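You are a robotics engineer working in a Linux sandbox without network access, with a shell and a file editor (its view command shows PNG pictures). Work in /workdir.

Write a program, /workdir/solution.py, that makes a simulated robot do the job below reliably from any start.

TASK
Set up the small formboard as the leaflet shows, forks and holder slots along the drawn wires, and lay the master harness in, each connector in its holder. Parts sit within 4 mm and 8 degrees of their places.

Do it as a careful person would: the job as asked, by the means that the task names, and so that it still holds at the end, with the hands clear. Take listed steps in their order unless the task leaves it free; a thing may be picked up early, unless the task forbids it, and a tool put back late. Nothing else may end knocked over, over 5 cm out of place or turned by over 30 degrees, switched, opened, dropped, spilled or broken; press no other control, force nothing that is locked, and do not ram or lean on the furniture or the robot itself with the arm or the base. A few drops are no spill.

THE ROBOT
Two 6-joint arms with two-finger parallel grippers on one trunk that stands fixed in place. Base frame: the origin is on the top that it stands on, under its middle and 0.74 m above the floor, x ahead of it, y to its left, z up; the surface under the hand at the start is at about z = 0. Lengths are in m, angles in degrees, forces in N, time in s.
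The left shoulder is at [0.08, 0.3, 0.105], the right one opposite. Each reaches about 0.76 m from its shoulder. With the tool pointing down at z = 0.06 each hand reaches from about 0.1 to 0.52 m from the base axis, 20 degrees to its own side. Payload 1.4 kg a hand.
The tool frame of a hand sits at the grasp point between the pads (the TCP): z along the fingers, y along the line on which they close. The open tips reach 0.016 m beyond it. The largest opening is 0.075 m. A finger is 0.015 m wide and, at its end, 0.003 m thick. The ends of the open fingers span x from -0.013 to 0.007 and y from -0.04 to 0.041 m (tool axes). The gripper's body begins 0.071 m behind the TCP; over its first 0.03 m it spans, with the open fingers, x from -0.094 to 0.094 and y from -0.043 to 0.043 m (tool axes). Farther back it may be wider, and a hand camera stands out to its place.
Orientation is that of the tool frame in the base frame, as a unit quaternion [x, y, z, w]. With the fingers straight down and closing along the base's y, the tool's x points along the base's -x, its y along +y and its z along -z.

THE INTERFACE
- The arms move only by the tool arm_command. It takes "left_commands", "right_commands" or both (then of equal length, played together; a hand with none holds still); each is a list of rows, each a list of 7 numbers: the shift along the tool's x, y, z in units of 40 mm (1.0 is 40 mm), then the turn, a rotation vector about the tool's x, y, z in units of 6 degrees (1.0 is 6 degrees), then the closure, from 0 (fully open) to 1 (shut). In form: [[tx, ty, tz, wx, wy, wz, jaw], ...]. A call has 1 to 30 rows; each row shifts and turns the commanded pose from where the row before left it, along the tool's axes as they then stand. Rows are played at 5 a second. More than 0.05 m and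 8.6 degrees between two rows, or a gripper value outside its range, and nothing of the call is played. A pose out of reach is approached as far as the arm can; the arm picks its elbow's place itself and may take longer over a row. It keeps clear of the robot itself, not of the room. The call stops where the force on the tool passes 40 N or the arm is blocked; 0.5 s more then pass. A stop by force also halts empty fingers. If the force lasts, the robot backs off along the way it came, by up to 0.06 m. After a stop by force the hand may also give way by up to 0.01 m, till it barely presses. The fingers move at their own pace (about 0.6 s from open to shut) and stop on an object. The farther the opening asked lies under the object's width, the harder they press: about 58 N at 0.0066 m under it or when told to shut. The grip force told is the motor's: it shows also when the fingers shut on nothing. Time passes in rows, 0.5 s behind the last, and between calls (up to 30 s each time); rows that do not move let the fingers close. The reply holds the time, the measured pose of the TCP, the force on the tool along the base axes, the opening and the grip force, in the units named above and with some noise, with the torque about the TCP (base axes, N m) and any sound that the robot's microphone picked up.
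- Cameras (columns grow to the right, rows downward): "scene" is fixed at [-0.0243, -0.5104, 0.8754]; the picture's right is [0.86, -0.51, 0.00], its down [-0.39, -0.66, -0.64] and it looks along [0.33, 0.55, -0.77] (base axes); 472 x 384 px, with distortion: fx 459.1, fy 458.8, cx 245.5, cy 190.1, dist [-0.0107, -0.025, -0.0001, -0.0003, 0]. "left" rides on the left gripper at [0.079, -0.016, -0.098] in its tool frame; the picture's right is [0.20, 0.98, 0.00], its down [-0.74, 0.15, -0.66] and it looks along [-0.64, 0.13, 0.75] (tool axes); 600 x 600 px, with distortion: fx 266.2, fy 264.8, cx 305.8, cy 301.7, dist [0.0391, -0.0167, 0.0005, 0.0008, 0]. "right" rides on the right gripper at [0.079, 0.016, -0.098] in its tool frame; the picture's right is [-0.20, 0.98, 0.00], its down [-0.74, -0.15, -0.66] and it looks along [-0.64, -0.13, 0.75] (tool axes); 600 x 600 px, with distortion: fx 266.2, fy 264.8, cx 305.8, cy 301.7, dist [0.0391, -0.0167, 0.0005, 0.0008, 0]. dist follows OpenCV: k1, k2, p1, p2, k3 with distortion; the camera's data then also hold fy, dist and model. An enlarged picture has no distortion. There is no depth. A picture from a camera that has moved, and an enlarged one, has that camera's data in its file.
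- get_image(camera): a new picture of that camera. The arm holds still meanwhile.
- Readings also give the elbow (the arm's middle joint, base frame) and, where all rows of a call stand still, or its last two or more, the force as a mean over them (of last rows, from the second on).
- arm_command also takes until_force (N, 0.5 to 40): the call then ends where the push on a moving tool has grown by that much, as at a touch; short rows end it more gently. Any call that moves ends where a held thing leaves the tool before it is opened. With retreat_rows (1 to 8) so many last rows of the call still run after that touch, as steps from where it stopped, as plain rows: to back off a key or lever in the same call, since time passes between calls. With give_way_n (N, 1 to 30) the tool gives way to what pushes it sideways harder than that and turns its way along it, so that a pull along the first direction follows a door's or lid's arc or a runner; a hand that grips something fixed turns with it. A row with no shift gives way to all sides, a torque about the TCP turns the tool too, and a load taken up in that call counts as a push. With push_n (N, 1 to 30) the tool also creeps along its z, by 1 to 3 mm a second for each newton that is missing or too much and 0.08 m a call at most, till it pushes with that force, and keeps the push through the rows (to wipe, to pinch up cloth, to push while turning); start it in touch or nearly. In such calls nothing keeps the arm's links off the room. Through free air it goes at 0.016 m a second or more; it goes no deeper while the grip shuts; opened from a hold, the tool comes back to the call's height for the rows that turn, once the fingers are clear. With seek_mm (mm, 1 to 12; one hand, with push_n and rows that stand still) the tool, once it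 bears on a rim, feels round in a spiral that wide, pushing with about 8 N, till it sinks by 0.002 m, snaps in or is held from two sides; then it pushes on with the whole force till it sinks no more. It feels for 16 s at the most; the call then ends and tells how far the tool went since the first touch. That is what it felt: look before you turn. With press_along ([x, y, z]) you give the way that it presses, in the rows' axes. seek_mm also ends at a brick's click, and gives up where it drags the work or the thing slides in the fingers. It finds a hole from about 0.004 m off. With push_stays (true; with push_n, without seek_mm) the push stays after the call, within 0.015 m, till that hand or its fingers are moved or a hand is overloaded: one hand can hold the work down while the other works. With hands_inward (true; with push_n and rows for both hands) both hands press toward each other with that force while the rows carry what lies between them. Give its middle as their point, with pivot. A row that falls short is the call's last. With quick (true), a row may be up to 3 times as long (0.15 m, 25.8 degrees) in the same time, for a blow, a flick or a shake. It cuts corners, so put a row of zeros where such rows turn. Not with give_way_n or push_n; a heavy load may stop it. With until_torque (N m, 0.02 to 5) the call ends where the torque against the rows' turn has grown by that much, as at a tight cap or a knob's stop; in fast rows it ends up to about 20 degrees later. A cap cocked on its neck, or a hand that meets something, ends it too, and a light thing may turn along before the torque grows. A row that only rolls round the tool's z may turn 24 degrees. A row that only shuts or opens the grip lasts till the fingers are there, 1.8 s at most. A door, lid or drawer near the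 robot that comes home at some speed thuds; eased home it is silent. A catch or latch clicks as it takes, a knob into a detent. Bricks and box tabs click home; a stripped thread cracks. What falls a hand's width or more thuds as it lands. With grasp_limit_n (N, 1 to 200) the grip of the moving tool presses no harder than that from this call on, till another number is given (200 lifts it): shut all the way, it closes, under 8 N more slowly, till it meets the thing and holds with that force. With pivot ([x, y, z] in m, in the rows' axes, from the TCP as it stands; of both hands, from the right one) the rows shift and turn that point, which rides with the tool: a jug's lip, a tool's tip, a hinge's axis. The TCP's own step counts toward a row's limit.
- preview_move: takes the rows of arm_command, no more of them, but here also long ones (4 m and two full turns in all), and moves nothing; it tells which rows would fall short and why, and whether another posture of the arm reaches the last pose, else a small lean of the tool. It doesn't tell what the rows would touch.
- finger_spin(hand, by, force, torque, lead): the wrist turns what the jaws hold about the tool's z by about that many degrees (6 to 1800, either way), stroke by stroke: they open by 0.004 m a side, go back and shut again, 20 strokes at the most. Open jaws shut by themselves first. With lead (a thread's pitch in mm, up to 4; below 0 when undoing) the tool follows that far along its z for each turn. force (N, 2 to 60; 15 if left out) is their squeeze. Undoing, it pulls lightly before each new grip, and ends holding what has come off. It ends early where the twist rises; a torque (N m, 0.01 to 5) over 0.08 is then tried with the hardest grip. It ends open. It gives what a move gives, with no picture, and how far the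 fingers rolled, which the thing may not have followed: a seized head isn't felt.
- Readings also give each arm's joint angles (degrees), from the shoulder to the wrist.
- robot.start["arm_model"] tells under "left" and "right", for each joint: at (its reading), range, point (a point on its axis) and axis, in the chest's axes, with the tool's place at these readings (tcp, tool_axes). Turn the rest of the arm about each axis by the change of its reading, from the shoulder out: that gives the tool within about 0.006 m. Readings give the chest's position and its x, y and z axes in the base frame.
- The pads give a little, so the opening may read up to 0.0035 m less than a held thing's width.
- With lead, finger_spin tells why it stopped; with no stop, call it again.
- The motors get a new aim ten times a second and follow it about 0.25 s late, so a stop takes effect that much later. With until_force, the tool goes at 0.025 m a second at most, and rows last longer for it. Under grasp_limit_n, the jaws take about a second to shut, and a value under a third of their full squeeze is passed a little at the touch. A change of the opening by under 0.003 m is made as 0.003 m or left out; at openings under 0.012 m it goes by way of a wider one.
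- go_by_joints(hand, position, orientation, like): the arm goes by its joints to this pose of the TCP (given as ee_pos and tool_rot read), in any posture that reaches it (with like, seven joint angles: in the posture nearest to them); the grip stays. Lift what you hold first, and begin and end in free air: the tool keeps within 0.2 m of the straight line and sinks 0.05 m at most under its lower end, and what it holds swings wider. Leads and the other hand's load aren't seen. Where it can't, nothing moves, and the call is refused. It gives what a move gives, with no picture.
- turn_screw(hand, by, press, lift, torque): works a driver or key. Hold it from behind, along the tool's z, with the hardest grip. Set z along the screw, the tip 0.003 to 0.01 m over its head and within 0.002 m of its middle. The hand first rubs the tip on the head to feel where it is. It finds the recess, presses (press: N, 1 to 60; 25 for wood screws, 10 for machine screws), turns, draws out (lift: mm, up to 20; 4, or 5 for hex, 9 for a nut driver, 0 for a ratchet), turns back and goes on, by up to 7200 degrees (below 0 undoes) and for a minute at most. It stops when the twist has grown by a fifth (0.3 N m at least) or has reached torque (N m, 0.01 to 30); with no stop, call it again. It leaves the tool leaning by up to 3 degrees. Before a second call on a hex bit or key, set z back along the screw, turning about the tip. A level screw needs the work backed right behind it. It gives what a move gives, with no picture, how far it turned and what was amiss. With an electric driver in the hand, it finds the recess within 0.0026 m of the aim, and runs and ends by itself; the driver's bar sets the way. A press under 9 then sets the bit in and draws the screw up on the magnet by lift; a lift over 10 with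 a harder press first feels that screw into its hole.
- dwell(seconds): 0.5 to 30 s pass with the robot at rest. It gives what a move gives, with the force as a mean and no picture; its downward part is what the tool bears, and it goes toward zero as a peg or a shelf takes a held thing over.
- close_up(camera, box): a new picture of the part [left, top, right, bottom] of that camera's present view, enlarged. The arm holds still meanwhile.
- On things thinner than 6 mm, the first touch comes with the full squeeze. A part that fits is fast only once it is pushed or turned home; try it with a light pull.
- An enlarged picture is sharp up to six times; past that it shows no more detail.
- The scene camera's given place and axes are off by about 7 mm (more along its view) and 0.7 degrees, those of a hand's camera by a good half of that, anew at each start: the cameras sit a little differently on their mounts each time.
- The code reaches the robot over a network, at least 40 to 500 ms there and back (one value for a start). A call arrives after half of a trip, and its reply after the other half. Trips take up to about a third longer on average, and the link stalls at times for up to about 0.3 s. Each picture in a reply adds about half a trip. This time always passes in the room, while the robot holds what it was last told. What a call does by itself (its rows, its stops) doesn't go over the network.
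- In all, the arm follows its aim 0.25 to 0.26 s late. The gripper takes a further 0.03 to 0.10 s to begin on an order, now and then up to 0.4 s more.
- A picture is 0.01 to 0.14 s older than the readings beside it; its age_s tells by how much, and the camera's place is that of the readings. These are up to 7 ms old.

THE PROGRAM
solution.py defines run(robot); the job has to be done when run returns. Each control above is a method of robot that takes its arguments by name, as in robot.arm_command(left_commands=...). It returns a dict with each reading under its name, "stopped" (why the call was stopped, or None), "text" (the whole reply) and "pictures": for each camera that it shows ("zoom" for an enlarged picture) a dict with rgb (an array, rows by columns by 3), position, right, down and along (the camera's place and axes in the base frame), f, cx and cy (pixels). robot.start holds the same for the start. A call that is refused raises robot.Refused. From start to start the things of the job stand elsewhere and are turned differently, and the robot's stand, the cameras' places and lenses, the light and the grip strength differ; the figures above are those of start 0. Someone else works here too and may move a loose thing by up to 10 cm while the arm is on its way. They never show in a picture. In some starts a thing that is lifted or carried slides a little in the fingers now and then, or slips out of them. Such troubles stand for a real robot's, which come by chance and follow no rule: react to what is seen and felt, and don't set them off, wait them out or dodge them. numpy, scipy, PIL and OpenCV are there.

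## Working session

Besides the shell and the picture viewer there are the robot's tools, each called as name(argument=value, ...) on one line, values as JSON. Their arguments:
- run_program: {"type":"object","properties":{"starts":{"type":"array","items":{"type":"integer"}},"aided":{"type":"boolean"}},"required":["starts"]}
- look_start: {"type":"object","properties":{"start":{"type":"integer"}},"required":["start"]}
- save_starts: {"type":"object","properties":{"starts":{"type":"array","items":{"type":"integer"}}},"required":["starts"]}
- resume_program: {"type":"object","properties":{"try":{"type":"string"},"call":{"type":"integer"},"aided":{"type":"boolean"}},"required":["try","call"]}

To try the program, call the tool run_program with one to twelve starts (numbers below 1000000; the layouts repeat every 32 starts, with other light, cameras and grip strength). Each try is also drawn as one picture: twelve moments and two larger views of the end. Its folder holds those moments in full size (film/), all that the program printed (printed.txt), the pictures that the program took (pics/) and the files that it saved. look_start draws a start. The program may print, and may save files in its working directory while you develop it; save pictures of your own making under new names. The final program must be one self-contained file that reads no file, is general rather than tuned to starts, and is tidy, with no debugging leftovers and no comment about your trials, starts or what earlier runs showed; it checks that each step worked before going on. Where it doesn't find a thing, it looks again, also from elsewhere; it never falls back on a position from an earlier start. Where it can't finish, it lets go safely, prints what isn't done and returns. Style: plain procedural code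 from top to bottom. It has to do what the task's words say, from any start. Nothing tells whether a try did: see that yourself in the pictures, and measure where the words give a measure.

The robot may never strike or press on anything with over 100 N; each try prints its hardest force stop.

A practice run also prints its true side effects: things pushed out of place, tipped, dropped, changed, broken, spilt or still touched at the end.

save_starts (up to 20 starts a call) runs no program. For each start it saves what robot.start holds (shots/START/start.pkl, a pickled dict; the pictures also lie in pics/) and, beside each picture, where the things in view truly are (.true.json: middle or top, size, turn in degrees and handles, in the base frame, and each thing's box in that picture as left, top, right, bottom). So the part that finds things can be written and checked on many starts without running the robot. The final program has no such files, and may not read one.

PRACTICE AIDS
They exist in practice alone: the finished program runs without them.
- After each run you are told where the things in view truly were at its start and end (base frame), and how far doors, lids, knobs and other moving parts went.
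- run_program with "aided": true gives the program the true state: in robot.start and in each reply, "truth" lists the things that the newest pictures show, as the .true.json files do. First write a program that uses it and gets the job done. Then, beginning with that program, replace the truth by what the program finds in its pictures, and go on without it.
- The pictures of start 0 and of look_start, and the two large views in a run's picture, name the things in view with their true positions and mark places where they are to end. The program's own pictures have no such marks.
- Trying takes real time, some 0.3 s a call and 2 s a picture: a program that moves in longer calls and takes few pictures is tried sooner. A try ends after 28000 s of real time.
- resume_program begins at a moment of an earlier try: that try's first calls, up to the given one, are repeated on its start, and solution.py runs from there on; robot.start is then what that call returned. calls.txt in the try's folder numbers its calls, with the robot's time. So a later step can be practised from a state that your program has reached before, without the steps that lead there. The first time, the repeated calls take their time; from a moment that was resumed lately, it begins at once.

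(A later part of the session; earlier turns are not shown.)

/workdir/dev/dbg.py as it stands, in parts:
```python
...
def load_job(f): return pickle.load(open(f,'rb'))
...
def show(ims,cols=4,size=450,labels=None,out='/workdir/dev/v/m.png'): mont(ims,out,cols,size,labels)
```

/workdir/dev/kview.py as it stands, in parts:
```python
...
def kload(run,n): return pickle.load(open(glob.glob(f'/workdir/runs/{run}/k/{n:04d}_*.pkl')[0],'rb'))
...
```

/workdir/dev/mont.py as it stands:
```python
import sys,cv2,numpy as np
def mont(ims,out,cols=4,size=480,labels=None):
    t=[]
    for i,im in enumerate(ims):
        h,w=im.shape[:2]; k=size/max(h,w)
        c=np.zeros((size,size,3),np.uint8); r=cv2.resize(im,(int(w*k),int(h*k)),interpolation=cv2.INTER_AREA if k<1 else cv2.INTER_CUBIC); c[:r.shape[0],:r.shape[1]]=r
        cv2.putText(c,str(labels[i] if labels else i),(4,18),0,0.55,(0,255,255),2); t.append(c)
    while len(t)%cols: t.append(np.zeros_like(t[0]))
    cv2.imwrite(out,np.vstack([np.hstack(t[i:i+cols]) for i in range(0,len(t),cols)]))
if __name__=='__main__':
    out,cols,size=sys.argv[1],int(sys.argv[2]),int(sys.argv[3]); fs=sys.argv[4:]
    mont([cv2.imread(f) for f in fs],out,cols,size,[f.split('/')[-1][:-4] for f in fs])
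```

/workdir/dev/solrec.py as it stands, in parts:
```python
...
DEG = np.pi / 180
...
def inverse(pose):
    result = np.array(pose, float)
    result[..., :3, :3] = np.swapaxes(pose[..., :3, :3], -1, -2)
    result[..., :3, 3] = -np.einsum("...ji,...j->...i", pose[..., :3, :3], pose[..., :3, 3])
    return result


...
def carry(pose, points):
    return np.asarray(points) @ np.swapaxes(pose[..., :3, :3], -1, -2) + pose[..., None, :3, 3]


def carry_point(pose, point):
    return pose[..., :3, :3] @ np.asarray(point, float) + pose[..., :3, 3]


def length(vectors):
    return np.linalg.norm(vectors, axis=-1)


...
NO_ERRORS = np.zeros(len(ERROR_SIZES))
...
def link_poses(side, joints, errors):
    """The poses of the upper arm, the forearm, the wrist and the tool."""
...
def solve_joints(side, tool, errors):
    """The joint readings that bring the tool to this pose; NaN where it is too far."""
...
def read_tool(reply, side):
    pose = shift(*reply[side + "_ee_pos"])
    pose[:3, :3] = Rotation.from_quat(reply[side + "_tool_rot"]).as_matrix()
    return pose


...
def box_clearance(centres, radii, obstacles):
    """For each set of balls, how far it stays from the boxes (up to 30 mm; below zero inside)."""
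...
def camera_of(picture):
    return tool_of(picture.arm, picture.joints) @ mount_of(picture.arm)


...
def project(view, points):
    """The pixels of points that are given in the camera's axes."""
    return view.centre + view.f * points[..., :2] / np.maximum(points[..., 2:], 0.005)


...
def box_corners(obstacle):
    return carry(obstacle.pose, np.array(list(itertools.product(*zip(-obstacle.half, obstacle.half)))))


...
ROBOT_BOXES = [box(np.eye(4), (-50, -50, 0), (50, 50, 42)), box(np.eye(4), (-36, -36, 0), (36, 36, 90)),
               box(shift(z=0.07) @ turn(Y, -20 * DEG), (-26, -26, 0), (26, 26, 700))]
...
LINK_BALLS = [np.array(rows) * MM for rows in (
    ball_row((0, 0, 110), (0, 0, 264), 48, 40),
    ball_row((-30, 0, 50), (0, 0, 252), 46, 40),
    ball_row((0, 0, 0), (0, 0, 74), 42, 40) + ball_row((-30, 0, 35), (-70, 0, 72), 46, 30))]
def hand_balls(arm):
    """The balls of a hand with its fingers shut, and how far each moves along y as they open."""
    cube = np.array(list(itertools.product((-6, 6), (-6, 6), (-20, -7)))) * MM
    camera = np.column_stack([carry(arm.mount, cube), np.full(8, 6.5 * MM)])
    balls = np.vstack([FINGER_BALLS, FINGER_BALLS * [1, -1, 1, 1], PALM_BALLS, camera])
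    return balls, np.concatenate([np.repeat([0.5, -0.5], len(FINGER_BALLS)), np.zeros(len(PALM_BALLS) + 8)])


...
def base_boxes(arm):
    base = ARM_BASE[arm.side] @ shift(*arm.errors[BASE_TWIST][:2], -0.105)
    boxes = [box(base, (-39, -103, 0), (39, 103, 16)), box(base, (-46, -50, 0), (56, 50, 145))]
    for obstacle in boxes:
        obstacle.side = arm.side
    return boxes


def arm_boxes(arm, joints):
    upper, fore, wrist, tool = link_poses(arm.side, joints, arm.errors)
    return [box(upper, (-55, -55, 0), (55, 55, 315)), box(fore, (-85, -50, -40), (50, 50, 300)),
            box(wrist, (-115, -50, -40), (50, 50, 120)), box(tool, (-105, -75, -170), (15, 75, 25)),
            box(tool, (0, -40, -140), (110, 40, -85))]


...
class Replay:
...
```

View /workdir/dev/v/m.png

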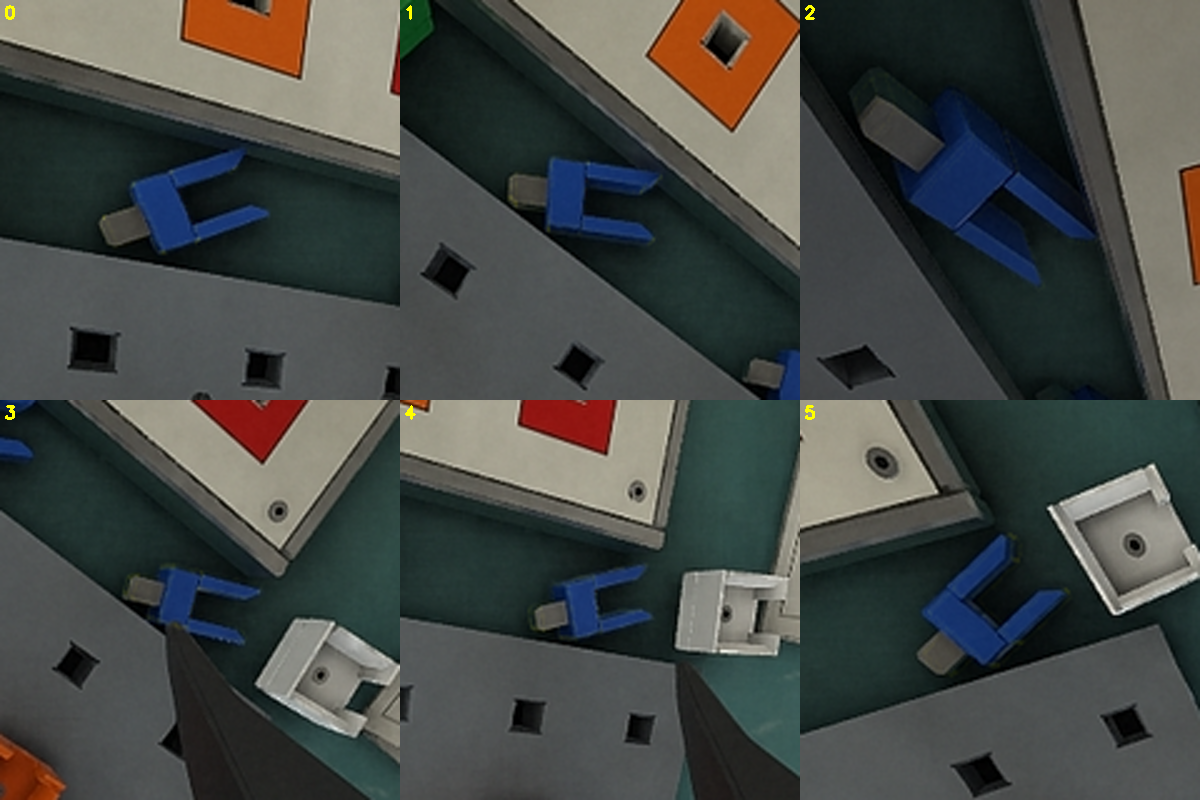

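```bash
cd /workdir/dev && cat > body.py <<'EOF'
import sys; args=sys.argv[1:]
exec(open('/workdir/dev/dbg.py').read())
import re
for run in [os.path.basename(p) for a in args for p in sorted(glob.glob('/workdir/runs/'+a))]:
    if not os.path.exists(f'/workdir/runs/{run}/job.pkl'): continue
    R=Replay('/workdir/runs/'+run); job=load_job(f'/workdir/runs/{run}/job.pkl')
    for n,(name,k,r) in enumerate(R.log,1):
        if isinstance(r,str): print(run,n,'REFUSED',r); continue
        if name!='arm_command': continue
        lines=[l for l in r['text'].splitlines() if not l.startswith(('t:','left_','right_','chest','left joints allow','right joints allow','stops so far')) and 'as was asked' not in l and 'push' not in l[:30]]
        if not any('reach' in l or 'block' in l or 'stopped' in l for l in lines): continue
        side='left' if 'left_commands' in k else 'right'; arm=job.arms[side]
        q=solve_joints(side,read_tool(r,side),NO_ERRORS); links=link_poses(side,q,NO_ERRORS)
        hand,spr=hand_balls(arm); c=carry(links[3],hand[:,:3])+spr[:,None]*links[3][:3,1]*r[side+'_width']
        out=[]
        for nm,bs in (('trunk',ROBOT_BOXES),('ownbase',base_boxes(Record(side=side,errors=NO_ERRORS)))):
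            out.append((nm,'hand',round(float(box_clearance(c[None],hand[:,3],bs)[0])*1000,1),[round(float(box_clearance(carry(l,b[:,:3])[None],b[:,3],bs)[0])*1000,1) for l,b in zip(links,LINK_BALLS)]))
        print(run,n,side,links[3][:3,3].round(3),(q/DEG).round(0),out,r[side+'_force'],'\n     ',' | '.join(lines)[:260])
EOF
python3 body.py '011_*' '012_*'
```

```text
011_start1 186 left [ 0.07  -0.172  0.067] [-85.  19. 104.  15.  15.  17.] [('trunk', 'hand', 30.0, [30.0, 30.0, 30.0]), ('ownbase', 'hand', 30.0, [16.2, 30.0, 30.0])] [-0.2, 0.9, 0.9] 
      left hand out of reach, approached as far as the arm can: row 3 (row 3: the arm would meet the robot's body; short by 0.005 m and 0.0 degrees)
011_start1 187 left [ 0.07  -0.172  0.067] [-85.  19. 104.  15.  15.  17.] [('trunk', 'hand', 30.0, [30.0, 30.0, 30.0]), ('ownbase', 'hand', 30.0, [16.3, 30.0, 30.0])] [-1.0, 0.0, 0.9] 
      left hand out of reach, approached as far as the arm can: row 1 (row 1: the arm would meet the robot's body; short by 0.007 m and 0.0 degrees)
011_start1 188 left [ 0.07  -0.172  0.067] [-85.  19. 104.  15.  15.  17.] [('trunk', 'hand', 30.0, [30.0, 30.0, 30.0]), ('ownbase', 'hand', 30.0, [16.3, 30.0, 30.0])] [0.0, 0.1, 1.0] 
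      left hand out of reach, approached as far as the arm can: row 1 (row 1: the arm would meet the robot's body; short by 0.005 m and 0.0 degrees)
011_start1 189 left [ 0.07  -0.172  0.066] [-85.  19. 104.  15.  15.  17.] [('trunk', 'hand', 30.0, [30.0, 30.0, 30.0]), ('ownbase', 'hand', 30.0, [16.3, 30.0, 30.0])] [-1.1, 0.1, 0.8] 
      left hand out of reach, approached as far as the arm can: row 1 (row 1: the arm would meet the robot's body; short by 0.006 m and 0.0 degrees)
011_start14 405 right [ 0.222 -0.176  0.057] [  79.  -39.  162.   41.   37. -109.] [('trunk', 'hand', 30.0, [30.0, 30.0, 30.0]), ('ownbase', 'hand', 18.4, [-3.1, 30.0, 17.8])] [0.1, 0.5, 1.7] 
      right hand out of reach, approached as far as the arm can: row 1 (row 1: the arm would meet the robot's body; short by 0.0 m and 0.0 degrees)
011_start14 784 left [0.398 0.253 0.048] [ 16.  32. 101.  65.  41. -65.] [('trunk', 'hand', 30.0, [30.0, 30.0, 30.0]), ('ownbase', 'hand', 30.0, [8.6, 30.0, 30.0])] [-0.3, 0.4, 2.3] 
      the left tool went since the first touch: [0.0001, 0.0013, -0.0097] | stopped in row 6 (left hand): it sank and bears again, or is held from two sides; the commanded pose is now the measured one
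011_start6 372 right [0.392 0.099 0.06 ] [57. 36. 78. 36. 32. 49.] [('trunk', 'hand', 30.0, [30.0, 30.0, 30.0]), ('ownbase', 'hand', 30.0, [5.3, 30.0, 30.0])] [0.1, 1.4, 3.5] 
      the right tool went since the first touch: [-0.0007, -0.0003, -0.01] | stopped in row 6 (right hand): it sank and bears again, or is held from two sides; the commanded pose is now the measured one
011_start6 402 right [0.25  0.246 0.09 ] [ 64.  32.  96. -11. -26. -10.] [('trunk', 'hand', 30.0, [30.0, 30.0, 30.0]), ('ownbase', 'hand', 30.0, [9.3, 30.0, 30.0])] [0.0, -0.1, 1.1] 
      the right tool went since the first touch: [0.0006, 0.0001, -0.0111] | stopped in row 6 (right hand): it sank and bears again, or is held from two sides; the commanded pose is now the measured one
012_start0 417 right [ 0.109 -0.199  0.075] [ 37. -21. 137.  74.  -8.  42.] [('trunk', 'hand', 30.0, [30.0, 30.0, 30.0]), ('ownbase', 'hand', 3.5, [14.5, 30.0, 30.0])] [0.8, -0.7, 0.4] 
      right hand out of reach, approached as far as the arm can: row 5 (row 5: the arm would meet the robot's body; short by 0.009 m and 0.0 degrees)
012_start0 418 right [ 0.109 -0.199  0.074] [ 37. -21. 137.  74.  -8.  42.] [('trunk', 'hand', 30.0, [30.0, 30.0, 30.0]), ('ownbase', 'hand', 4.0, [14.6, 30.0, 30.0])] [0.6, -0.7, 1.3] 
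      right hand out of reach, approached as far as the arm can: row 1 (row 1: the arm would meet the robot's body; short by 0.006 m and 0.0 degrees)
012_start0 419 right [ 0.109 -0.199  0.074] [ 37. -21. 137.  74.  -8.  42.] [('trunk', 'hand', 30.0, [30.0, 30.0, 30.0]), ('ownbase', 'hand', 3.9, [14.6, 30.0, 30.0])] [-0.5, 0.4, -0.2] 
      right hand out of reach, approached as far as the arm can: row 1 (row 1: the arm would meet the robot's body; short by 0.006 m and 0.0 degrees)
012_start0 420 right [ 0.109 -0.199  0.074] [ 37. -21. 137.  74.  -8.  42.] [('trunk', 'hand', 30.0, [30.0, 30.0, 30.0]), ('ownbase', 'hand', 3.8, [14.5, 30.0, 30.0])] [0.1, 0.2, 0.1] 
      right hand out of reach, approached as far as the arm can: row 1 (row 1: the arm would meet the robot's body; short by 0.007 m and 0.0 degrees)
012_start2 446 right [ 0.114 -0.194  0.076] [ 58. -39. 140.  69. -15. -52.] [('trunk', 'hand', 30.0, [30.0, 30.0, 30.0]), ('ownbase', 'hand', 10.5, [-2.0, 30.0, 30.0])] [0.6, -0.3, 0.5] 
      right hand out of reach, approached as far as the arm can: row 5 (row 5: the arm would meet the robot's body; short by 0.011 m and 0.0 degrees)
012_start2 447 right [ 0.114 -0.194  0.076] [ 58. -39. 140.  69. -15. -52.] [('trunk', 'hand', 30.0, [30.0, 30.0, 30.0]), ('ownbase', 'hand', 10.4, [-2.0, 30.0, 30.0])] [0.0, -1.3, 0.3] 
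      right hand out of reach, approached as far as the arm can: row 1 (row 1: the arm would meet the robot's body; short by 0.004 m and 0.0 degrees)
012_start2 448 right [ 0.114 -0.194  0.076] [ 58. -39. 140.  69. -15. -52.] [('trunk', 'hand', 30.0, [30.0, 30.0, 30.0]), ('ownbase', 'hand', 10.4, [-2.0, 30.0, 30.0])] [0.3, -0.3, 0.6] 
      right hand out of reach, approached as far as the arm can: row 1 (row 1: the arm would meet the robot's body; short by 0.004 m and 0.0 degrees)
012_start2 449 right [ 0.114 -0.194  0.076] [ 58. -39. 140.  69. -15. -52.] [('trunk', 'hand', 30.0, [30.0, 30.0, 30.0]), ('ownbase', 'hand', 10.4, [-2.0, 30.0, 30.0])] [-0.1, -0.4, 0.7] 
      right hand out of reach, approached as far as the arm can: row 1 (row 1: the arm would meet the robot's body; short by 0.004 m and 0.0 degrees)
012_start2 589 left [ 0.113 -0.174  0.069] [-86.  30.  81.  41. -10. -16.] [('trunk', 'hand', 24.9, [30.0, 30.0, 30.0]), ('ownbase', 'hand', 30.0, [12.6, 30.0, 30.0])] [0.2, 1.2, 1.8] 
      left hand out of reach, approached as far as the arm can: row 2 (row 2: the arm would meet the robot's body; short by 0.005 m and 0.0 degrees)
012_start2 590 left [ 0.113 -0.174  0.069] [-86.  30.  81.  41. -10. -15.] [('trunk', 'hand', 24.8, [30.0, 30.0, 30.0]), ('ownbase', 'hand', 30.0, [12.6, 30.0, 30.0])] [0.9, 0.4, 0.8] 
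      left hand out of reach, approached as far as the arm can: row 1 (row 1: the arm would meet the robot's body; short by 0.007 m and 0.0 degrees)
012_start2 591 left [ 0.113 -0.174  0.069] [-86.  30.  81.  41. -10. -15.] [('trunk', 'hand', 24.8, [30.0, 30.0, 30.0]), ('ownbase', 'hand', 30.0, [12.6, 30.0, 30.0])] [-0.1, 0.6, 1.3] 
      left hand out of reach, approached as far as the arm can: row 1 (row 1: the arm would meet the robot's body; short by 0.006 m and 0.0 degrees)
012_start2 592 left [ 0.113 -0.174  0.069] [-86.  30.  81.  41. -10. -15.] [('trunk', 'hand', 24.8, [30.0, 30.0, 30.0]), ('ownbase', 'hand', 30.0, [12.6, 30.0, 30.0])] [0.7, 0.6, 0.1] 
      left hand out of reach, approached as far as the arm can: row 1 (row 1: the arm would meet the robot's body; short by 0.006 m and 0.0 degrees)
012_start4 336 right [ 0.228 -0.024  0.07 ] [ 52.  15. 100.  65.   1.  68.] [('trunk', 'hand', 30.0, [30.0, 30.0, 30.0]), ('ownbase', 'hand', 30.0, [18.0, 30.0, 30.0])] [-0.7, -0.1, -1.5] 
      stopped in row 6 (right hand): the held thing left the tool; the commanded pose is now the measured one
012_start6 338 right [0.249 0.244 0.087] [ 65.  31.  97. -12. -25. -11.] [('trunk', 'hand', 30.0, [30.0, 30.0, 30.0]), ('ownbase', 'hand', 30.0, [9.5, 30.0, 30.0])] [0.6, -2.1, -0.6] 
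      the right tool went since the first touch: [0.0008, -0.0006, -0.012] | stopped in row 6 (right hand): it sank and bears again, or is held from two sides; the commanded pose is now the measured one
```

```bash
cd /workdir/dev && grep -A12 '^\[39[0-9] [0-9]*s\] fork' ../runs/012_start0/log.txt | cut -c1-220; grep -A3 '^\[42[0-9] [0-9]*s\] fork' ../runs/012_start0/log.txt | cut -c1-200; grep  '^\[[0-9]* [0-9]*s\] orange' ../runs/012_start2/log.txt | cut -c1-200; cat > body2.py <<'EOF'
exec(open('/workdir/dev/dbg.py').read())
for run,ns in (('012_start0',[403,405,406,407]),('011_start1',[186]),('012_start2',[589,446]),('011_start14',[405]),('012_start0',[417])):
    R=Replay('/workdir/runs/'+run); job=load_job(f'/workdir/runs/{run}/job.pkl')
    for n in ns:
        name,k,r=R.log[n-1]
        if name!='arm_command': continue
        side='left' if 'left_commands' in k else 'right'; arm=job.arms[side]; oth='left' if side=='right' else 'right'
        q=solve_joints(side,read_tool(r,side),NO_ERRORS); qo=solve_joints(oth,read_tool(r,oth),NO_ERRORS)
        print(run,n,side,(q/DEG).round(),(qo/DEG).round(),r[side+'_force'],r[side+'_moment'],r[side+'_width'],'other F',r[oth+'_force'])
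        for lab,E,Eo in (('nominal',NO_ERRORS,NO_ERRORS),('calib',arm.errors,job.arms[oth].errors)):
            links=link_poses(side,q,E)
            hand,spr=hand_balls(arm); c=carry(links[3],hand[:,:3])+spr[:,None]*links[3][:3,1]*r[side+'_width']
            for nm,bs in (('trunk',ROBOT_BOXES),('ownbase',base_boxes(Record(side=side,errors=E))),('othbase',base_boxes(Record(side=oth,errors=Eo))),('otharm',arm_boxes(Record(side=oth,errors=Eo),qo))):
                d=box_clearance(c[:,None],hand[:1,3]*0,bs); d=np.array([box_clearance(c[i][None,None],hand[i:i+1,3],bs)[0] for i in range(len(c))]); i=d.argmin()
                L=[round(float(box_clearance(carry(l,b[:,:3])[None],b[:,3],bs)[0])*1000,1) for l,b in zip(links,LINK_BALLS)]
                if min(d[i]*1000,*L[1:])<29.9: print('    ',lab,nm,round(d[i]*1000,1),(hand[i]*1000).round(),c[i].round(3),L)
EOF
python3 body2.py
```

```text
[396 767s] fork [ 0.112 -0.201  0.014] t0 l w14 tool 40>40 -> board [-55 -70] 0 c3.4
[398 772s]     fit 0.79 | 0.79 215 537 [-2.5, -2.2, -0.8, 0.1, -0.2, 0.1]
[398 772s]   gap 0.008 8.6
[404 779s]     fit 0.70 | 0.7 202 476 [1.5, 1.1, -0.6, -0.6, -0.2, -0.5]
[404 779s]   above off [ 0.2 -1.2  1.1] ang 0.1 F [-0.3, 0.3, 1.0] w 0.0302  2.0
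[406 783s]   blocked off [ 7.  -5.3  6.4] ang 2.6 F [3.0, 4.2, 7.9] w 0.03 
[406 783s]   LOST fork [ 0.115 -0.199  0.014]
[408 787s]   lifted off [-6.6 -1.1  0.5] ang 2.9 F [-0.9, 1.7, -1.3] w 0.0302 
[408 787s]   SETBACK not taken
[413 799s] fork [ 0.112 -0.201  0.014] t0 r w23 tool -10>-10 -> block [ 56 -58] -90 c7.6
[415 806s]     fit 0.76 | 0.76 226 325 [-0.7, -0.7, -0.5, -0.5, 0.2, -0.3]
[415 806s]   gap 0.0055 2.6
[420 812s]   blocked above off [ 0.   1.8 13. ] ang 0.3 F [0.1, 0.2, 0.1] w 0.034 ["right hand out of reach, approached as far as the arm can: row 1 (row 1: the arm would meet the robot's body; short by 0.007 m and 0.0 d
[425 822s] fork [ 0.113 -0.2    0.014] t0 l w14 tool 40>40 -> board [-55 -70] 180 c8.3
[428 834s]     fit 0.78 | 0.78 213 539 [2.4, 2.0, -0.8, -0.2, 0.2, 0.0]
[428 834s]   gap 0.008 9.2
[433 841s]     fit 0.70 | 0.7 203 478 [-1.2, -1.1, -0.6, 0.9, 0.3, -0.5]
[442 1039s] orange [ 0.114 -0.183  0.014] t0 r w33 tool 20>20 -> board [160   0] 180 c0.6
[580 1330s] orange [ 0.114 -0.184  0.014] t0 l w33 tool 30>30 -> board [160   0] 180 c1.6
[598 1376s] orange [ 0.114 -0.183  0.014] t0 r w37 tool 20>20 -> board [160   0] 180 c2.4
012_start0 403 left [-81.  26.  90.  27.  10.   9.] [-19. -36. 111.  80.   1.   1.] [-0.3, 0.3, 1.0] [-0.01, -0.03, 0.0] 0.0302 other F [0.2, -0.1, 0.5]
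     nominal otharm 16.7 [-96. -26. -51.   0.] [ 0.076 -0.23   0.176] [30.0, 30.0, 30.0]
     calib othbase 22.9 [-62. -12. -46.  12.] [ 0.087 -0.214  0.147] [30.0, 30.0, 30.0]
     calib otharm 7.2 [-96. -26. -51.   0.] [ 0.072 -0.236  0.173] [30.0, 30.0, 30.0]
012_start0 405 left [-81.  26.  94.  21.   8.  10.] [-19. -36. 111.  80.   1.   1.] [2.7, 2.4, 6.0] [0.04, 0.06, 0.01] 0.03 other F [-0.3, -0.1, -0.4]
     nominal othbase 23.3 [-96.  -0. -51.   0.] [ 0.106 -0.232  0.159] [30.0, 30.0, 30.0]
     nominal otharm 17.7 [-96. -26. -51.   0.] [ 0.08  -0.23   0.159] [30.0, 30.0, 30.0]
     calib othbase 17.0 [-90.  -0. -49.   0.] [ 0.102 -0.234  0.152] [30.0, 30.0, 30.0]
     calib otharm 8.7 [-96. -26. -51.   0.] [ 0.076 -0.236  0.157] [30.0, 30.0, 30.0]
012_start0 406 left [-81.  26.  94.  20.   8.  10.] [-19. -36. 111.  80.   1.   1.] [3.0, 4.2, 7.9] [0.02, 0.07, 0.05] 0.03 other F [0.3, 0.3, 0.1]
     nominal othbase 21.8 [-96.  -0. -51.   0.] [ 0.106 -0.233  0.159] [30.0, 30.0, 30.0]
     nominal otharm 16.4 [-96. -26. -51.   0.] [ 0.08  -0.231  0.159] [30.0, 30.0, 30.0]
     calib othbase 15.4 [-90.  -0. -49.   0.] [ 0.103 -0.235  0.152] [30.0, 30.0, 30.0]
     calib otharm 7.5 [-96. -26. -51.   0.] [ 0.076 -0.238  0.157] [30.0, 30.0, 30.0]
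012_start0 407 left [-81.  26.  91.  29.  10.  10.] [-19. -36. 111.  80.   1.   1.] [2.5, 0.7, -1.3] [-0.03, -0.08, 0.03] 0.03 other F [0.5, 0.1, -0.6]
     nominal othbase 27.3 [-96.  -0. -51.   0.] [ 0.1   -0.226  0.159] [30.0, 30.0, 30.0]
     nominal otharm 21.0 [-96. -26. -51.   0.] [ 0.074 -0.224  0.16 ] [30.0, 30.0, 30.0]
     calib othbase 20.3 [-96.  -0. -51.   0.] [ 0.096 -0.233  0.157] [30.0, 30.0, 30.0]
     calib otharm 11.5 [-96. -26. -51.   0.] [ 0.07  -0.231  0.157] [30.0, 30.0, 30.0]
011_start1 186 left [-85.  19. 104.  15.  15.  17.] [-20. -34. 109.  80.   0.  -0.] [-0.2, 0.9, 0.9] [0.04, 0.02, 0.01] 0.0302 other F [0.5, -0.7, -0.1]
012_start2 589 left [-86.  30.  81.  41. -10. -16.] [-20. -35. 110.  80.  -0.   0.] [0.2, 1.2, 1.8] [-0.05, 0.05, 0.0] 0.0491 other F [0.4, 0.2, -0.1]
     nominal trunk 24.9 [  98.  -14. -109.    7.] [ 0.046 -0.052  0.115] [30.0, 30.0, 30.0]
     nominal othbase 11.1 [-90. -25. -49.   0.] [ 0.086 -0.244  0.154] [30.0, 30.0, 30.0]
     nominal otharm 2.4 [-96. -26. -51.   0.] [ 0.087 -0.248  0.159] [30.0, 30.0, 12.8]
     calib trunk 22.4 [  98.  -14. -109.    7.] [ 0.05  -0.052  0.109] [30.0, 30.0, 30.0]
     calib othbase 9.5 [-90. -25. -49.   0.] [ 0.088 -0.244  0.15 ] [30.0, 30.0, 30.0]
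     calib otharm 5.9 [-96. -26. -51.   0.] [ 0.089 -0.249  0.155] [30.0, 30.0, 19.2]
012_start2 446 right [ 58. -39. 140.  69. -15. -52.] [ 20. -35. 110.  80.   0.   0.] [0.6, -0.3, 0.5] [0.02, -0.01, 0.03] 0.0486 other F [-0.6, 0.3, -0.1]
     nominal ownbase 10.5 [ -2.  34. -77.  15.] [ 0.093 -0.225  0.151] [-2.0, 30.0, 30.0]
     calib ownbase 15.5 [ 86.  23. -99.   7.] [ 0.136 -0.301  0.142] [-2.7, 30.0, 30.0]
011_start14 405 right [  79.  -39.  162.   41.   37. -109.] [ 19. -35. 110.  80.  -1.  -1.] [0.1, 0.5, 1.7] [-0.07, 0.06, 0.07] 0.0133 other F [1.3, -0.4, -0.6]
     nominal ownbase 18.4 [-86.  34. -77.  15.] [ 0.108 -0.217  0.058] [-3.1, 30.0, 17.8]
     calib ownbase 10.2 [-86.  34. -77.  15.] [ 0.112 -0.224  0.054] [-7.8, 30.0, 14.8]
012_start0 417 right [ 37. -21. 137.  74.  -8.  42.] [ 20. -35. 110.  80.   0.   0.] [0.8, -0.7, 0.4] [0.0, 0.0, 0.05] 0.034 other F [0.7, 0.1, 0.4]
     nominal ownbase 3.5 [ -2. -34. -77.  15.] [ 0.124 -0.234  0.15 ] [14.5, 30.0, 30.0]
     calib ownbase 4.1 [ -2. -34. -77.  15.] [ 0.129 -0.234  0.148] [14.3, 30.0, 30.0]
```

```bash
cd /workdir/dev && python3 - <<'EOF'
exec(open('/workdir/dev/dbg.py').read())
R=Replay('/workdir/runs/012_start0')
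for n in list(range(400,409))+list(range(429,438)):
    name,k,r=R.log[n-1]
    if name!='arm_command': continue
    rows=np.array(k['left_commands'])
    print(n,len(rows),(rows[:,:3].sum(0)*40).round(1),r['left_ee_pos'],r['left_joint angles'],r['left_force'],r['left_moment'],r['left_width'],[l for l in r['text'].splitlines() if not l.startswith(('t:','left_','right_','chest','right joints allow','stops so far'))])
EOF
python3 kview.py 012_start0 404 433 410 412 2>&1 | tail -3; ls ../runs/012_start0/k | sed -n '40,75p' | tr '\n' ' '
```

```text
400 7 [22.1  3.8 44.1] [0.1179, -0.1851, 0.0747] [80.6, 24.9, 0.0, 91.1, 26.7, 79.9, -9.8] [-0.7, -0.9, -0.2] [0.02, 0.0, 0.0] 0.0302 ["left joints allow a turn about the tool's z of: [110.0, -130.0]"]
401 3 [-1.5 -0.9  2.4] [0.1161, -0.1876, 0.0719] [80.9, 25.4, 0.0, 91.2, 26.0, 79.9, -9.4] [-0.2, 4.5, -0.4] [-0.04, 0.0, -0.04] 0.0302 ["left joints allow a turn about the tool's z of: [110.0, -130.0]"]
402 3 [-1.2  0.6 -1.5] [0.1175, -0.1878, 0.0731] [80.7, 25.3, 0.0, 91.0, 26.0, 79.9, -9.4] [-0.1, 0.3, -0.3] [-0.01, 0.0, 0.0] 0.0302 ["left joints allow a turn about the tool's z of: [110.0, -130.0]"]
403 3 [-0.4 -0.8 -0.5] [0.1166, -0.1889, 0.0748] [80.9, 25.6, 0.0, 90.0, 26.9, 80.2, -9.4] [-0.3, 0.3, 1.0] [-0.01, -0.03, 0.0] 0.0302 ["left joints allow a turn about the tool's z of: [110.0, -130.0]"]
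405 6 [15.4  0.2 17.8] [0.1237, -0.1917, 0.0587] [80.8, 26.0, 0.0, 93.9, 20.9, 81.9, -10.0] [2.7, 2.4, 6.0] [0.04, 0.06, 0.01] 0.03 ["left joints allow a turn about the tool's z of: [110.0, -130.0]"]
406 4 [ 7.1 -7.4  3.5] [0.1237, -0.1936, 0.0578] [80.7, 26.3, 0.0, 93.8, 20.6, 81.6, -9.9] [3.0, 4.2, 7.9] [0.02, 0.07, 0.05] 0.03 ["left joints allow a turn about the tool's z of: [100.0, 0.0]"]
407 6 [ -5.8  -7.8 -15.8] [0.1151, -0.1786, 0.0613] [81.0, 26.4, 0.0, 90.5, 29.0, 80.4, -9.8] [2.5, 0.7, -1.3] [-0.03, -0.08, 0.03] 0.03 ["left joints allow a turn about the tool's z of: [110.0, -130.0]"]
408 7 [-32.5   0.1 -54.2] [0.1114, -0.1728, 0.1245] [80.0, 20.6, 0.0, 86.0, 36.0, 76.8, -9.3] [-0.9, 1.7, -1.3] [-0.01, -0.02, 0.0] 0.0302 ["left joints allow a turn about the tool's z of: [110.0, -130.0]"]
429 3 [0. 0. 0.] [0.1127, -0.1732, 0.1235] [81.0, 20.5, 0.0, 86.1, 35.8, 79.9, -9.8] [0.2, -1.1, 0.9] [0.03, -0.01, -0.01] 0.0296 ["left joints allow a turn about the tool's z of: [110.0, -130.0]"]
430 7 [20.   8.1 47.5] [0.118, -0.1866, 0.075] [80.6, 25.2, 0.0, 90.6, 26.8, 79.8, -10.0] [-0.6, 0.0, 0.4] [0.02, 0.04, -0.05] 0.0296 ["left joints allow a turn about the tool's z of: [110.0, -130.0]"]
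431 3 [-0.1  0.   1.7] [0.1191, -0.1881, 0.0732] [80.5, 25.5, 0.0, 90.7, 26.3, 79.7, -9.6] [-0.6, 3.3, -0.7] [-0.04, -0.05, 0.04] 0.0296 ["left joints allow a turn about the tool's z of: [110.0, -130.0]"]
432 3 [-0.  -1.3 -0.5] [0.1177, -0.1878, 0.0736] [80.7, 25.4, 0.0, 90.8, 26.3, 79.8, -9.6] [0.0, -1.3, -0.1] [-0.03, -0.01, -0.02] 0.0296 ["left joints allow a turn about the tool's z of: [110.0, -130.0]"]
434 6 [13.7  0.3 17.4] [0.1221, -0.1872, 0.0534] [80.6, 26.4, 0.0, 94.0, 22.0, 81.0, -9.9] [1.0, 0.8, 1.9] [-0.01, -0.03, 0.02] 0.0295 ["left joints allow a turn about the tool's z of: [110.0, -130.0]"]
435 3 [ 0.4 -4.4  2.3] [0.1211, -0.1868, 0.052] [80.8, 26.4, 0.0, 94.1, 22.0, 81.4, -9.9] [2.5, 1.6, 2.2] [0.06, 0.05, 0.03] 0.0295 ["left joints allow a turn about the tool's z of: [110.0, 0.0]"]
436 3 [-0.7 -3.4  1.4] [0.1211, -0.1868, 0.0519] [80.8, 26.4, 0.0, 94.1, 22.0, 81.4, -9.9] [2.3, 2.0, 1.8] [0.0, 0.04, -0.01] 0.0295 ["left joints allow a turn about the tool's z of: [110.0, 0.0]"]
437 3 [-0.8 -3.4  1.3] [0.1211, -0.1868, 0.0519] [80.8, 26.4, 0.0, 94.1, 22.0, 81.4, -9.9] [2.5, 2.7, 0.8] [0.0, 0.07, -0.05] 0.0295 ["left joints allow a turn about the tool's z of: [110.0, 0.0]"]
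    def kload(run,n): return pickle.load(open(glob.glob(f'/workdir/runs/{run}/k/{n:04d}_*.pkl')[0],'rb'))
                                              ~~~~~~~~~~~~~~~~~~~~~~~~~~~~~~~~~~~~~~~~~~~~~~~~~^^^
IndexError: list index out of range
0323_fit.pkl 0334_plate.pkl 0335_fit.pkl 0337_fit.pkl 0343_fit.pkl 0351_fit.pkl 0354_plate.pkl 0355_fit.pkl 0366_plate.pkl 0367_fit.pkl 0370_fit.pkl 0373_fit.pkl 0381_fit.pkl 0384_plate.pkl 0385_fit.pkl 0395_plate.pkl 0396_fit.pkl 0398_fit.pkl 0404_fit.pkl 0415_fit.pkl 0428_fit.pkl 0433_fit.pkl 0441_fit.pkl 0444_plate.pkl 0445_fit.pkl 0454_plate.pkl 0455_fit.pkl 0458_fit.pkl 0462_fit.pkl 0468_fit.pkl 0471_plate.pkl 0472_fit.pkl 0483_plate.pkl 0484_fit.pkl 0487_fit.pkl 0490_fit.pkl 
```

```bash
cd /workdir/dev && python3 - <<'EOF'
exec(open('/workdir/dev/kview.py').read().split("if __name__")[0])
def draw_box(p,b,im,col):
    c=carry(inverse(camera_of(p)),box_corners(b))
    for i in range(8):
        for j in range(i):
            if bin(i^j).count('1')==1 and min(c[i,2],c[j,2])>0.02:
                a,bb=project(p,c[[i,j]]).astype(int); cv2.line(im,tuple(map(int,a)),tuple(map(int,bb)),col,1,cv2.LINE_AA)
ims=[]
for run in ('012_start0','012_start2','012_start15','012_start13'):
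    job=load_job(f'/workdir/runs/{run}/job.pkl'); pt=np.array([0.06,-0.3,0.1]); c=[]
    for p in job.pictures:
        if p.arm.side!='left': continue
        l=carry_point(inverse(camera_of(p)),pt); px=project(p,l)
        if l[2]>0.05 and 60<px[0]<540 and 40<px[1]<520: c.append((length(l),p))
    for d,p in sorted(c,key=lambda x:x[0])[:2]:
        im=cv2.convertScaleAbs(p.rgb[...,::-1].copy(),alpha=2.0)
        for b in base_boxes(job.arms['right']): draw_box(p,b,im,(0,255,255))
        draw_box(p,arm_boxes(job.arms['right'],p.postures['right'])[0],im,(255,0,255))
        ims.append(im)
k=kload('012_start0',404); im=cv2.convertScaleAbs(k.picture.rgb[...,::-1].copy(),alpha=2.0)
for b in base_boxes(k.job.arms['right']): draw_box(k.picture,b,im,(0,255,255))
show(ims[:5]+[im],3,600)
EOF
```

```text
(no output)
```

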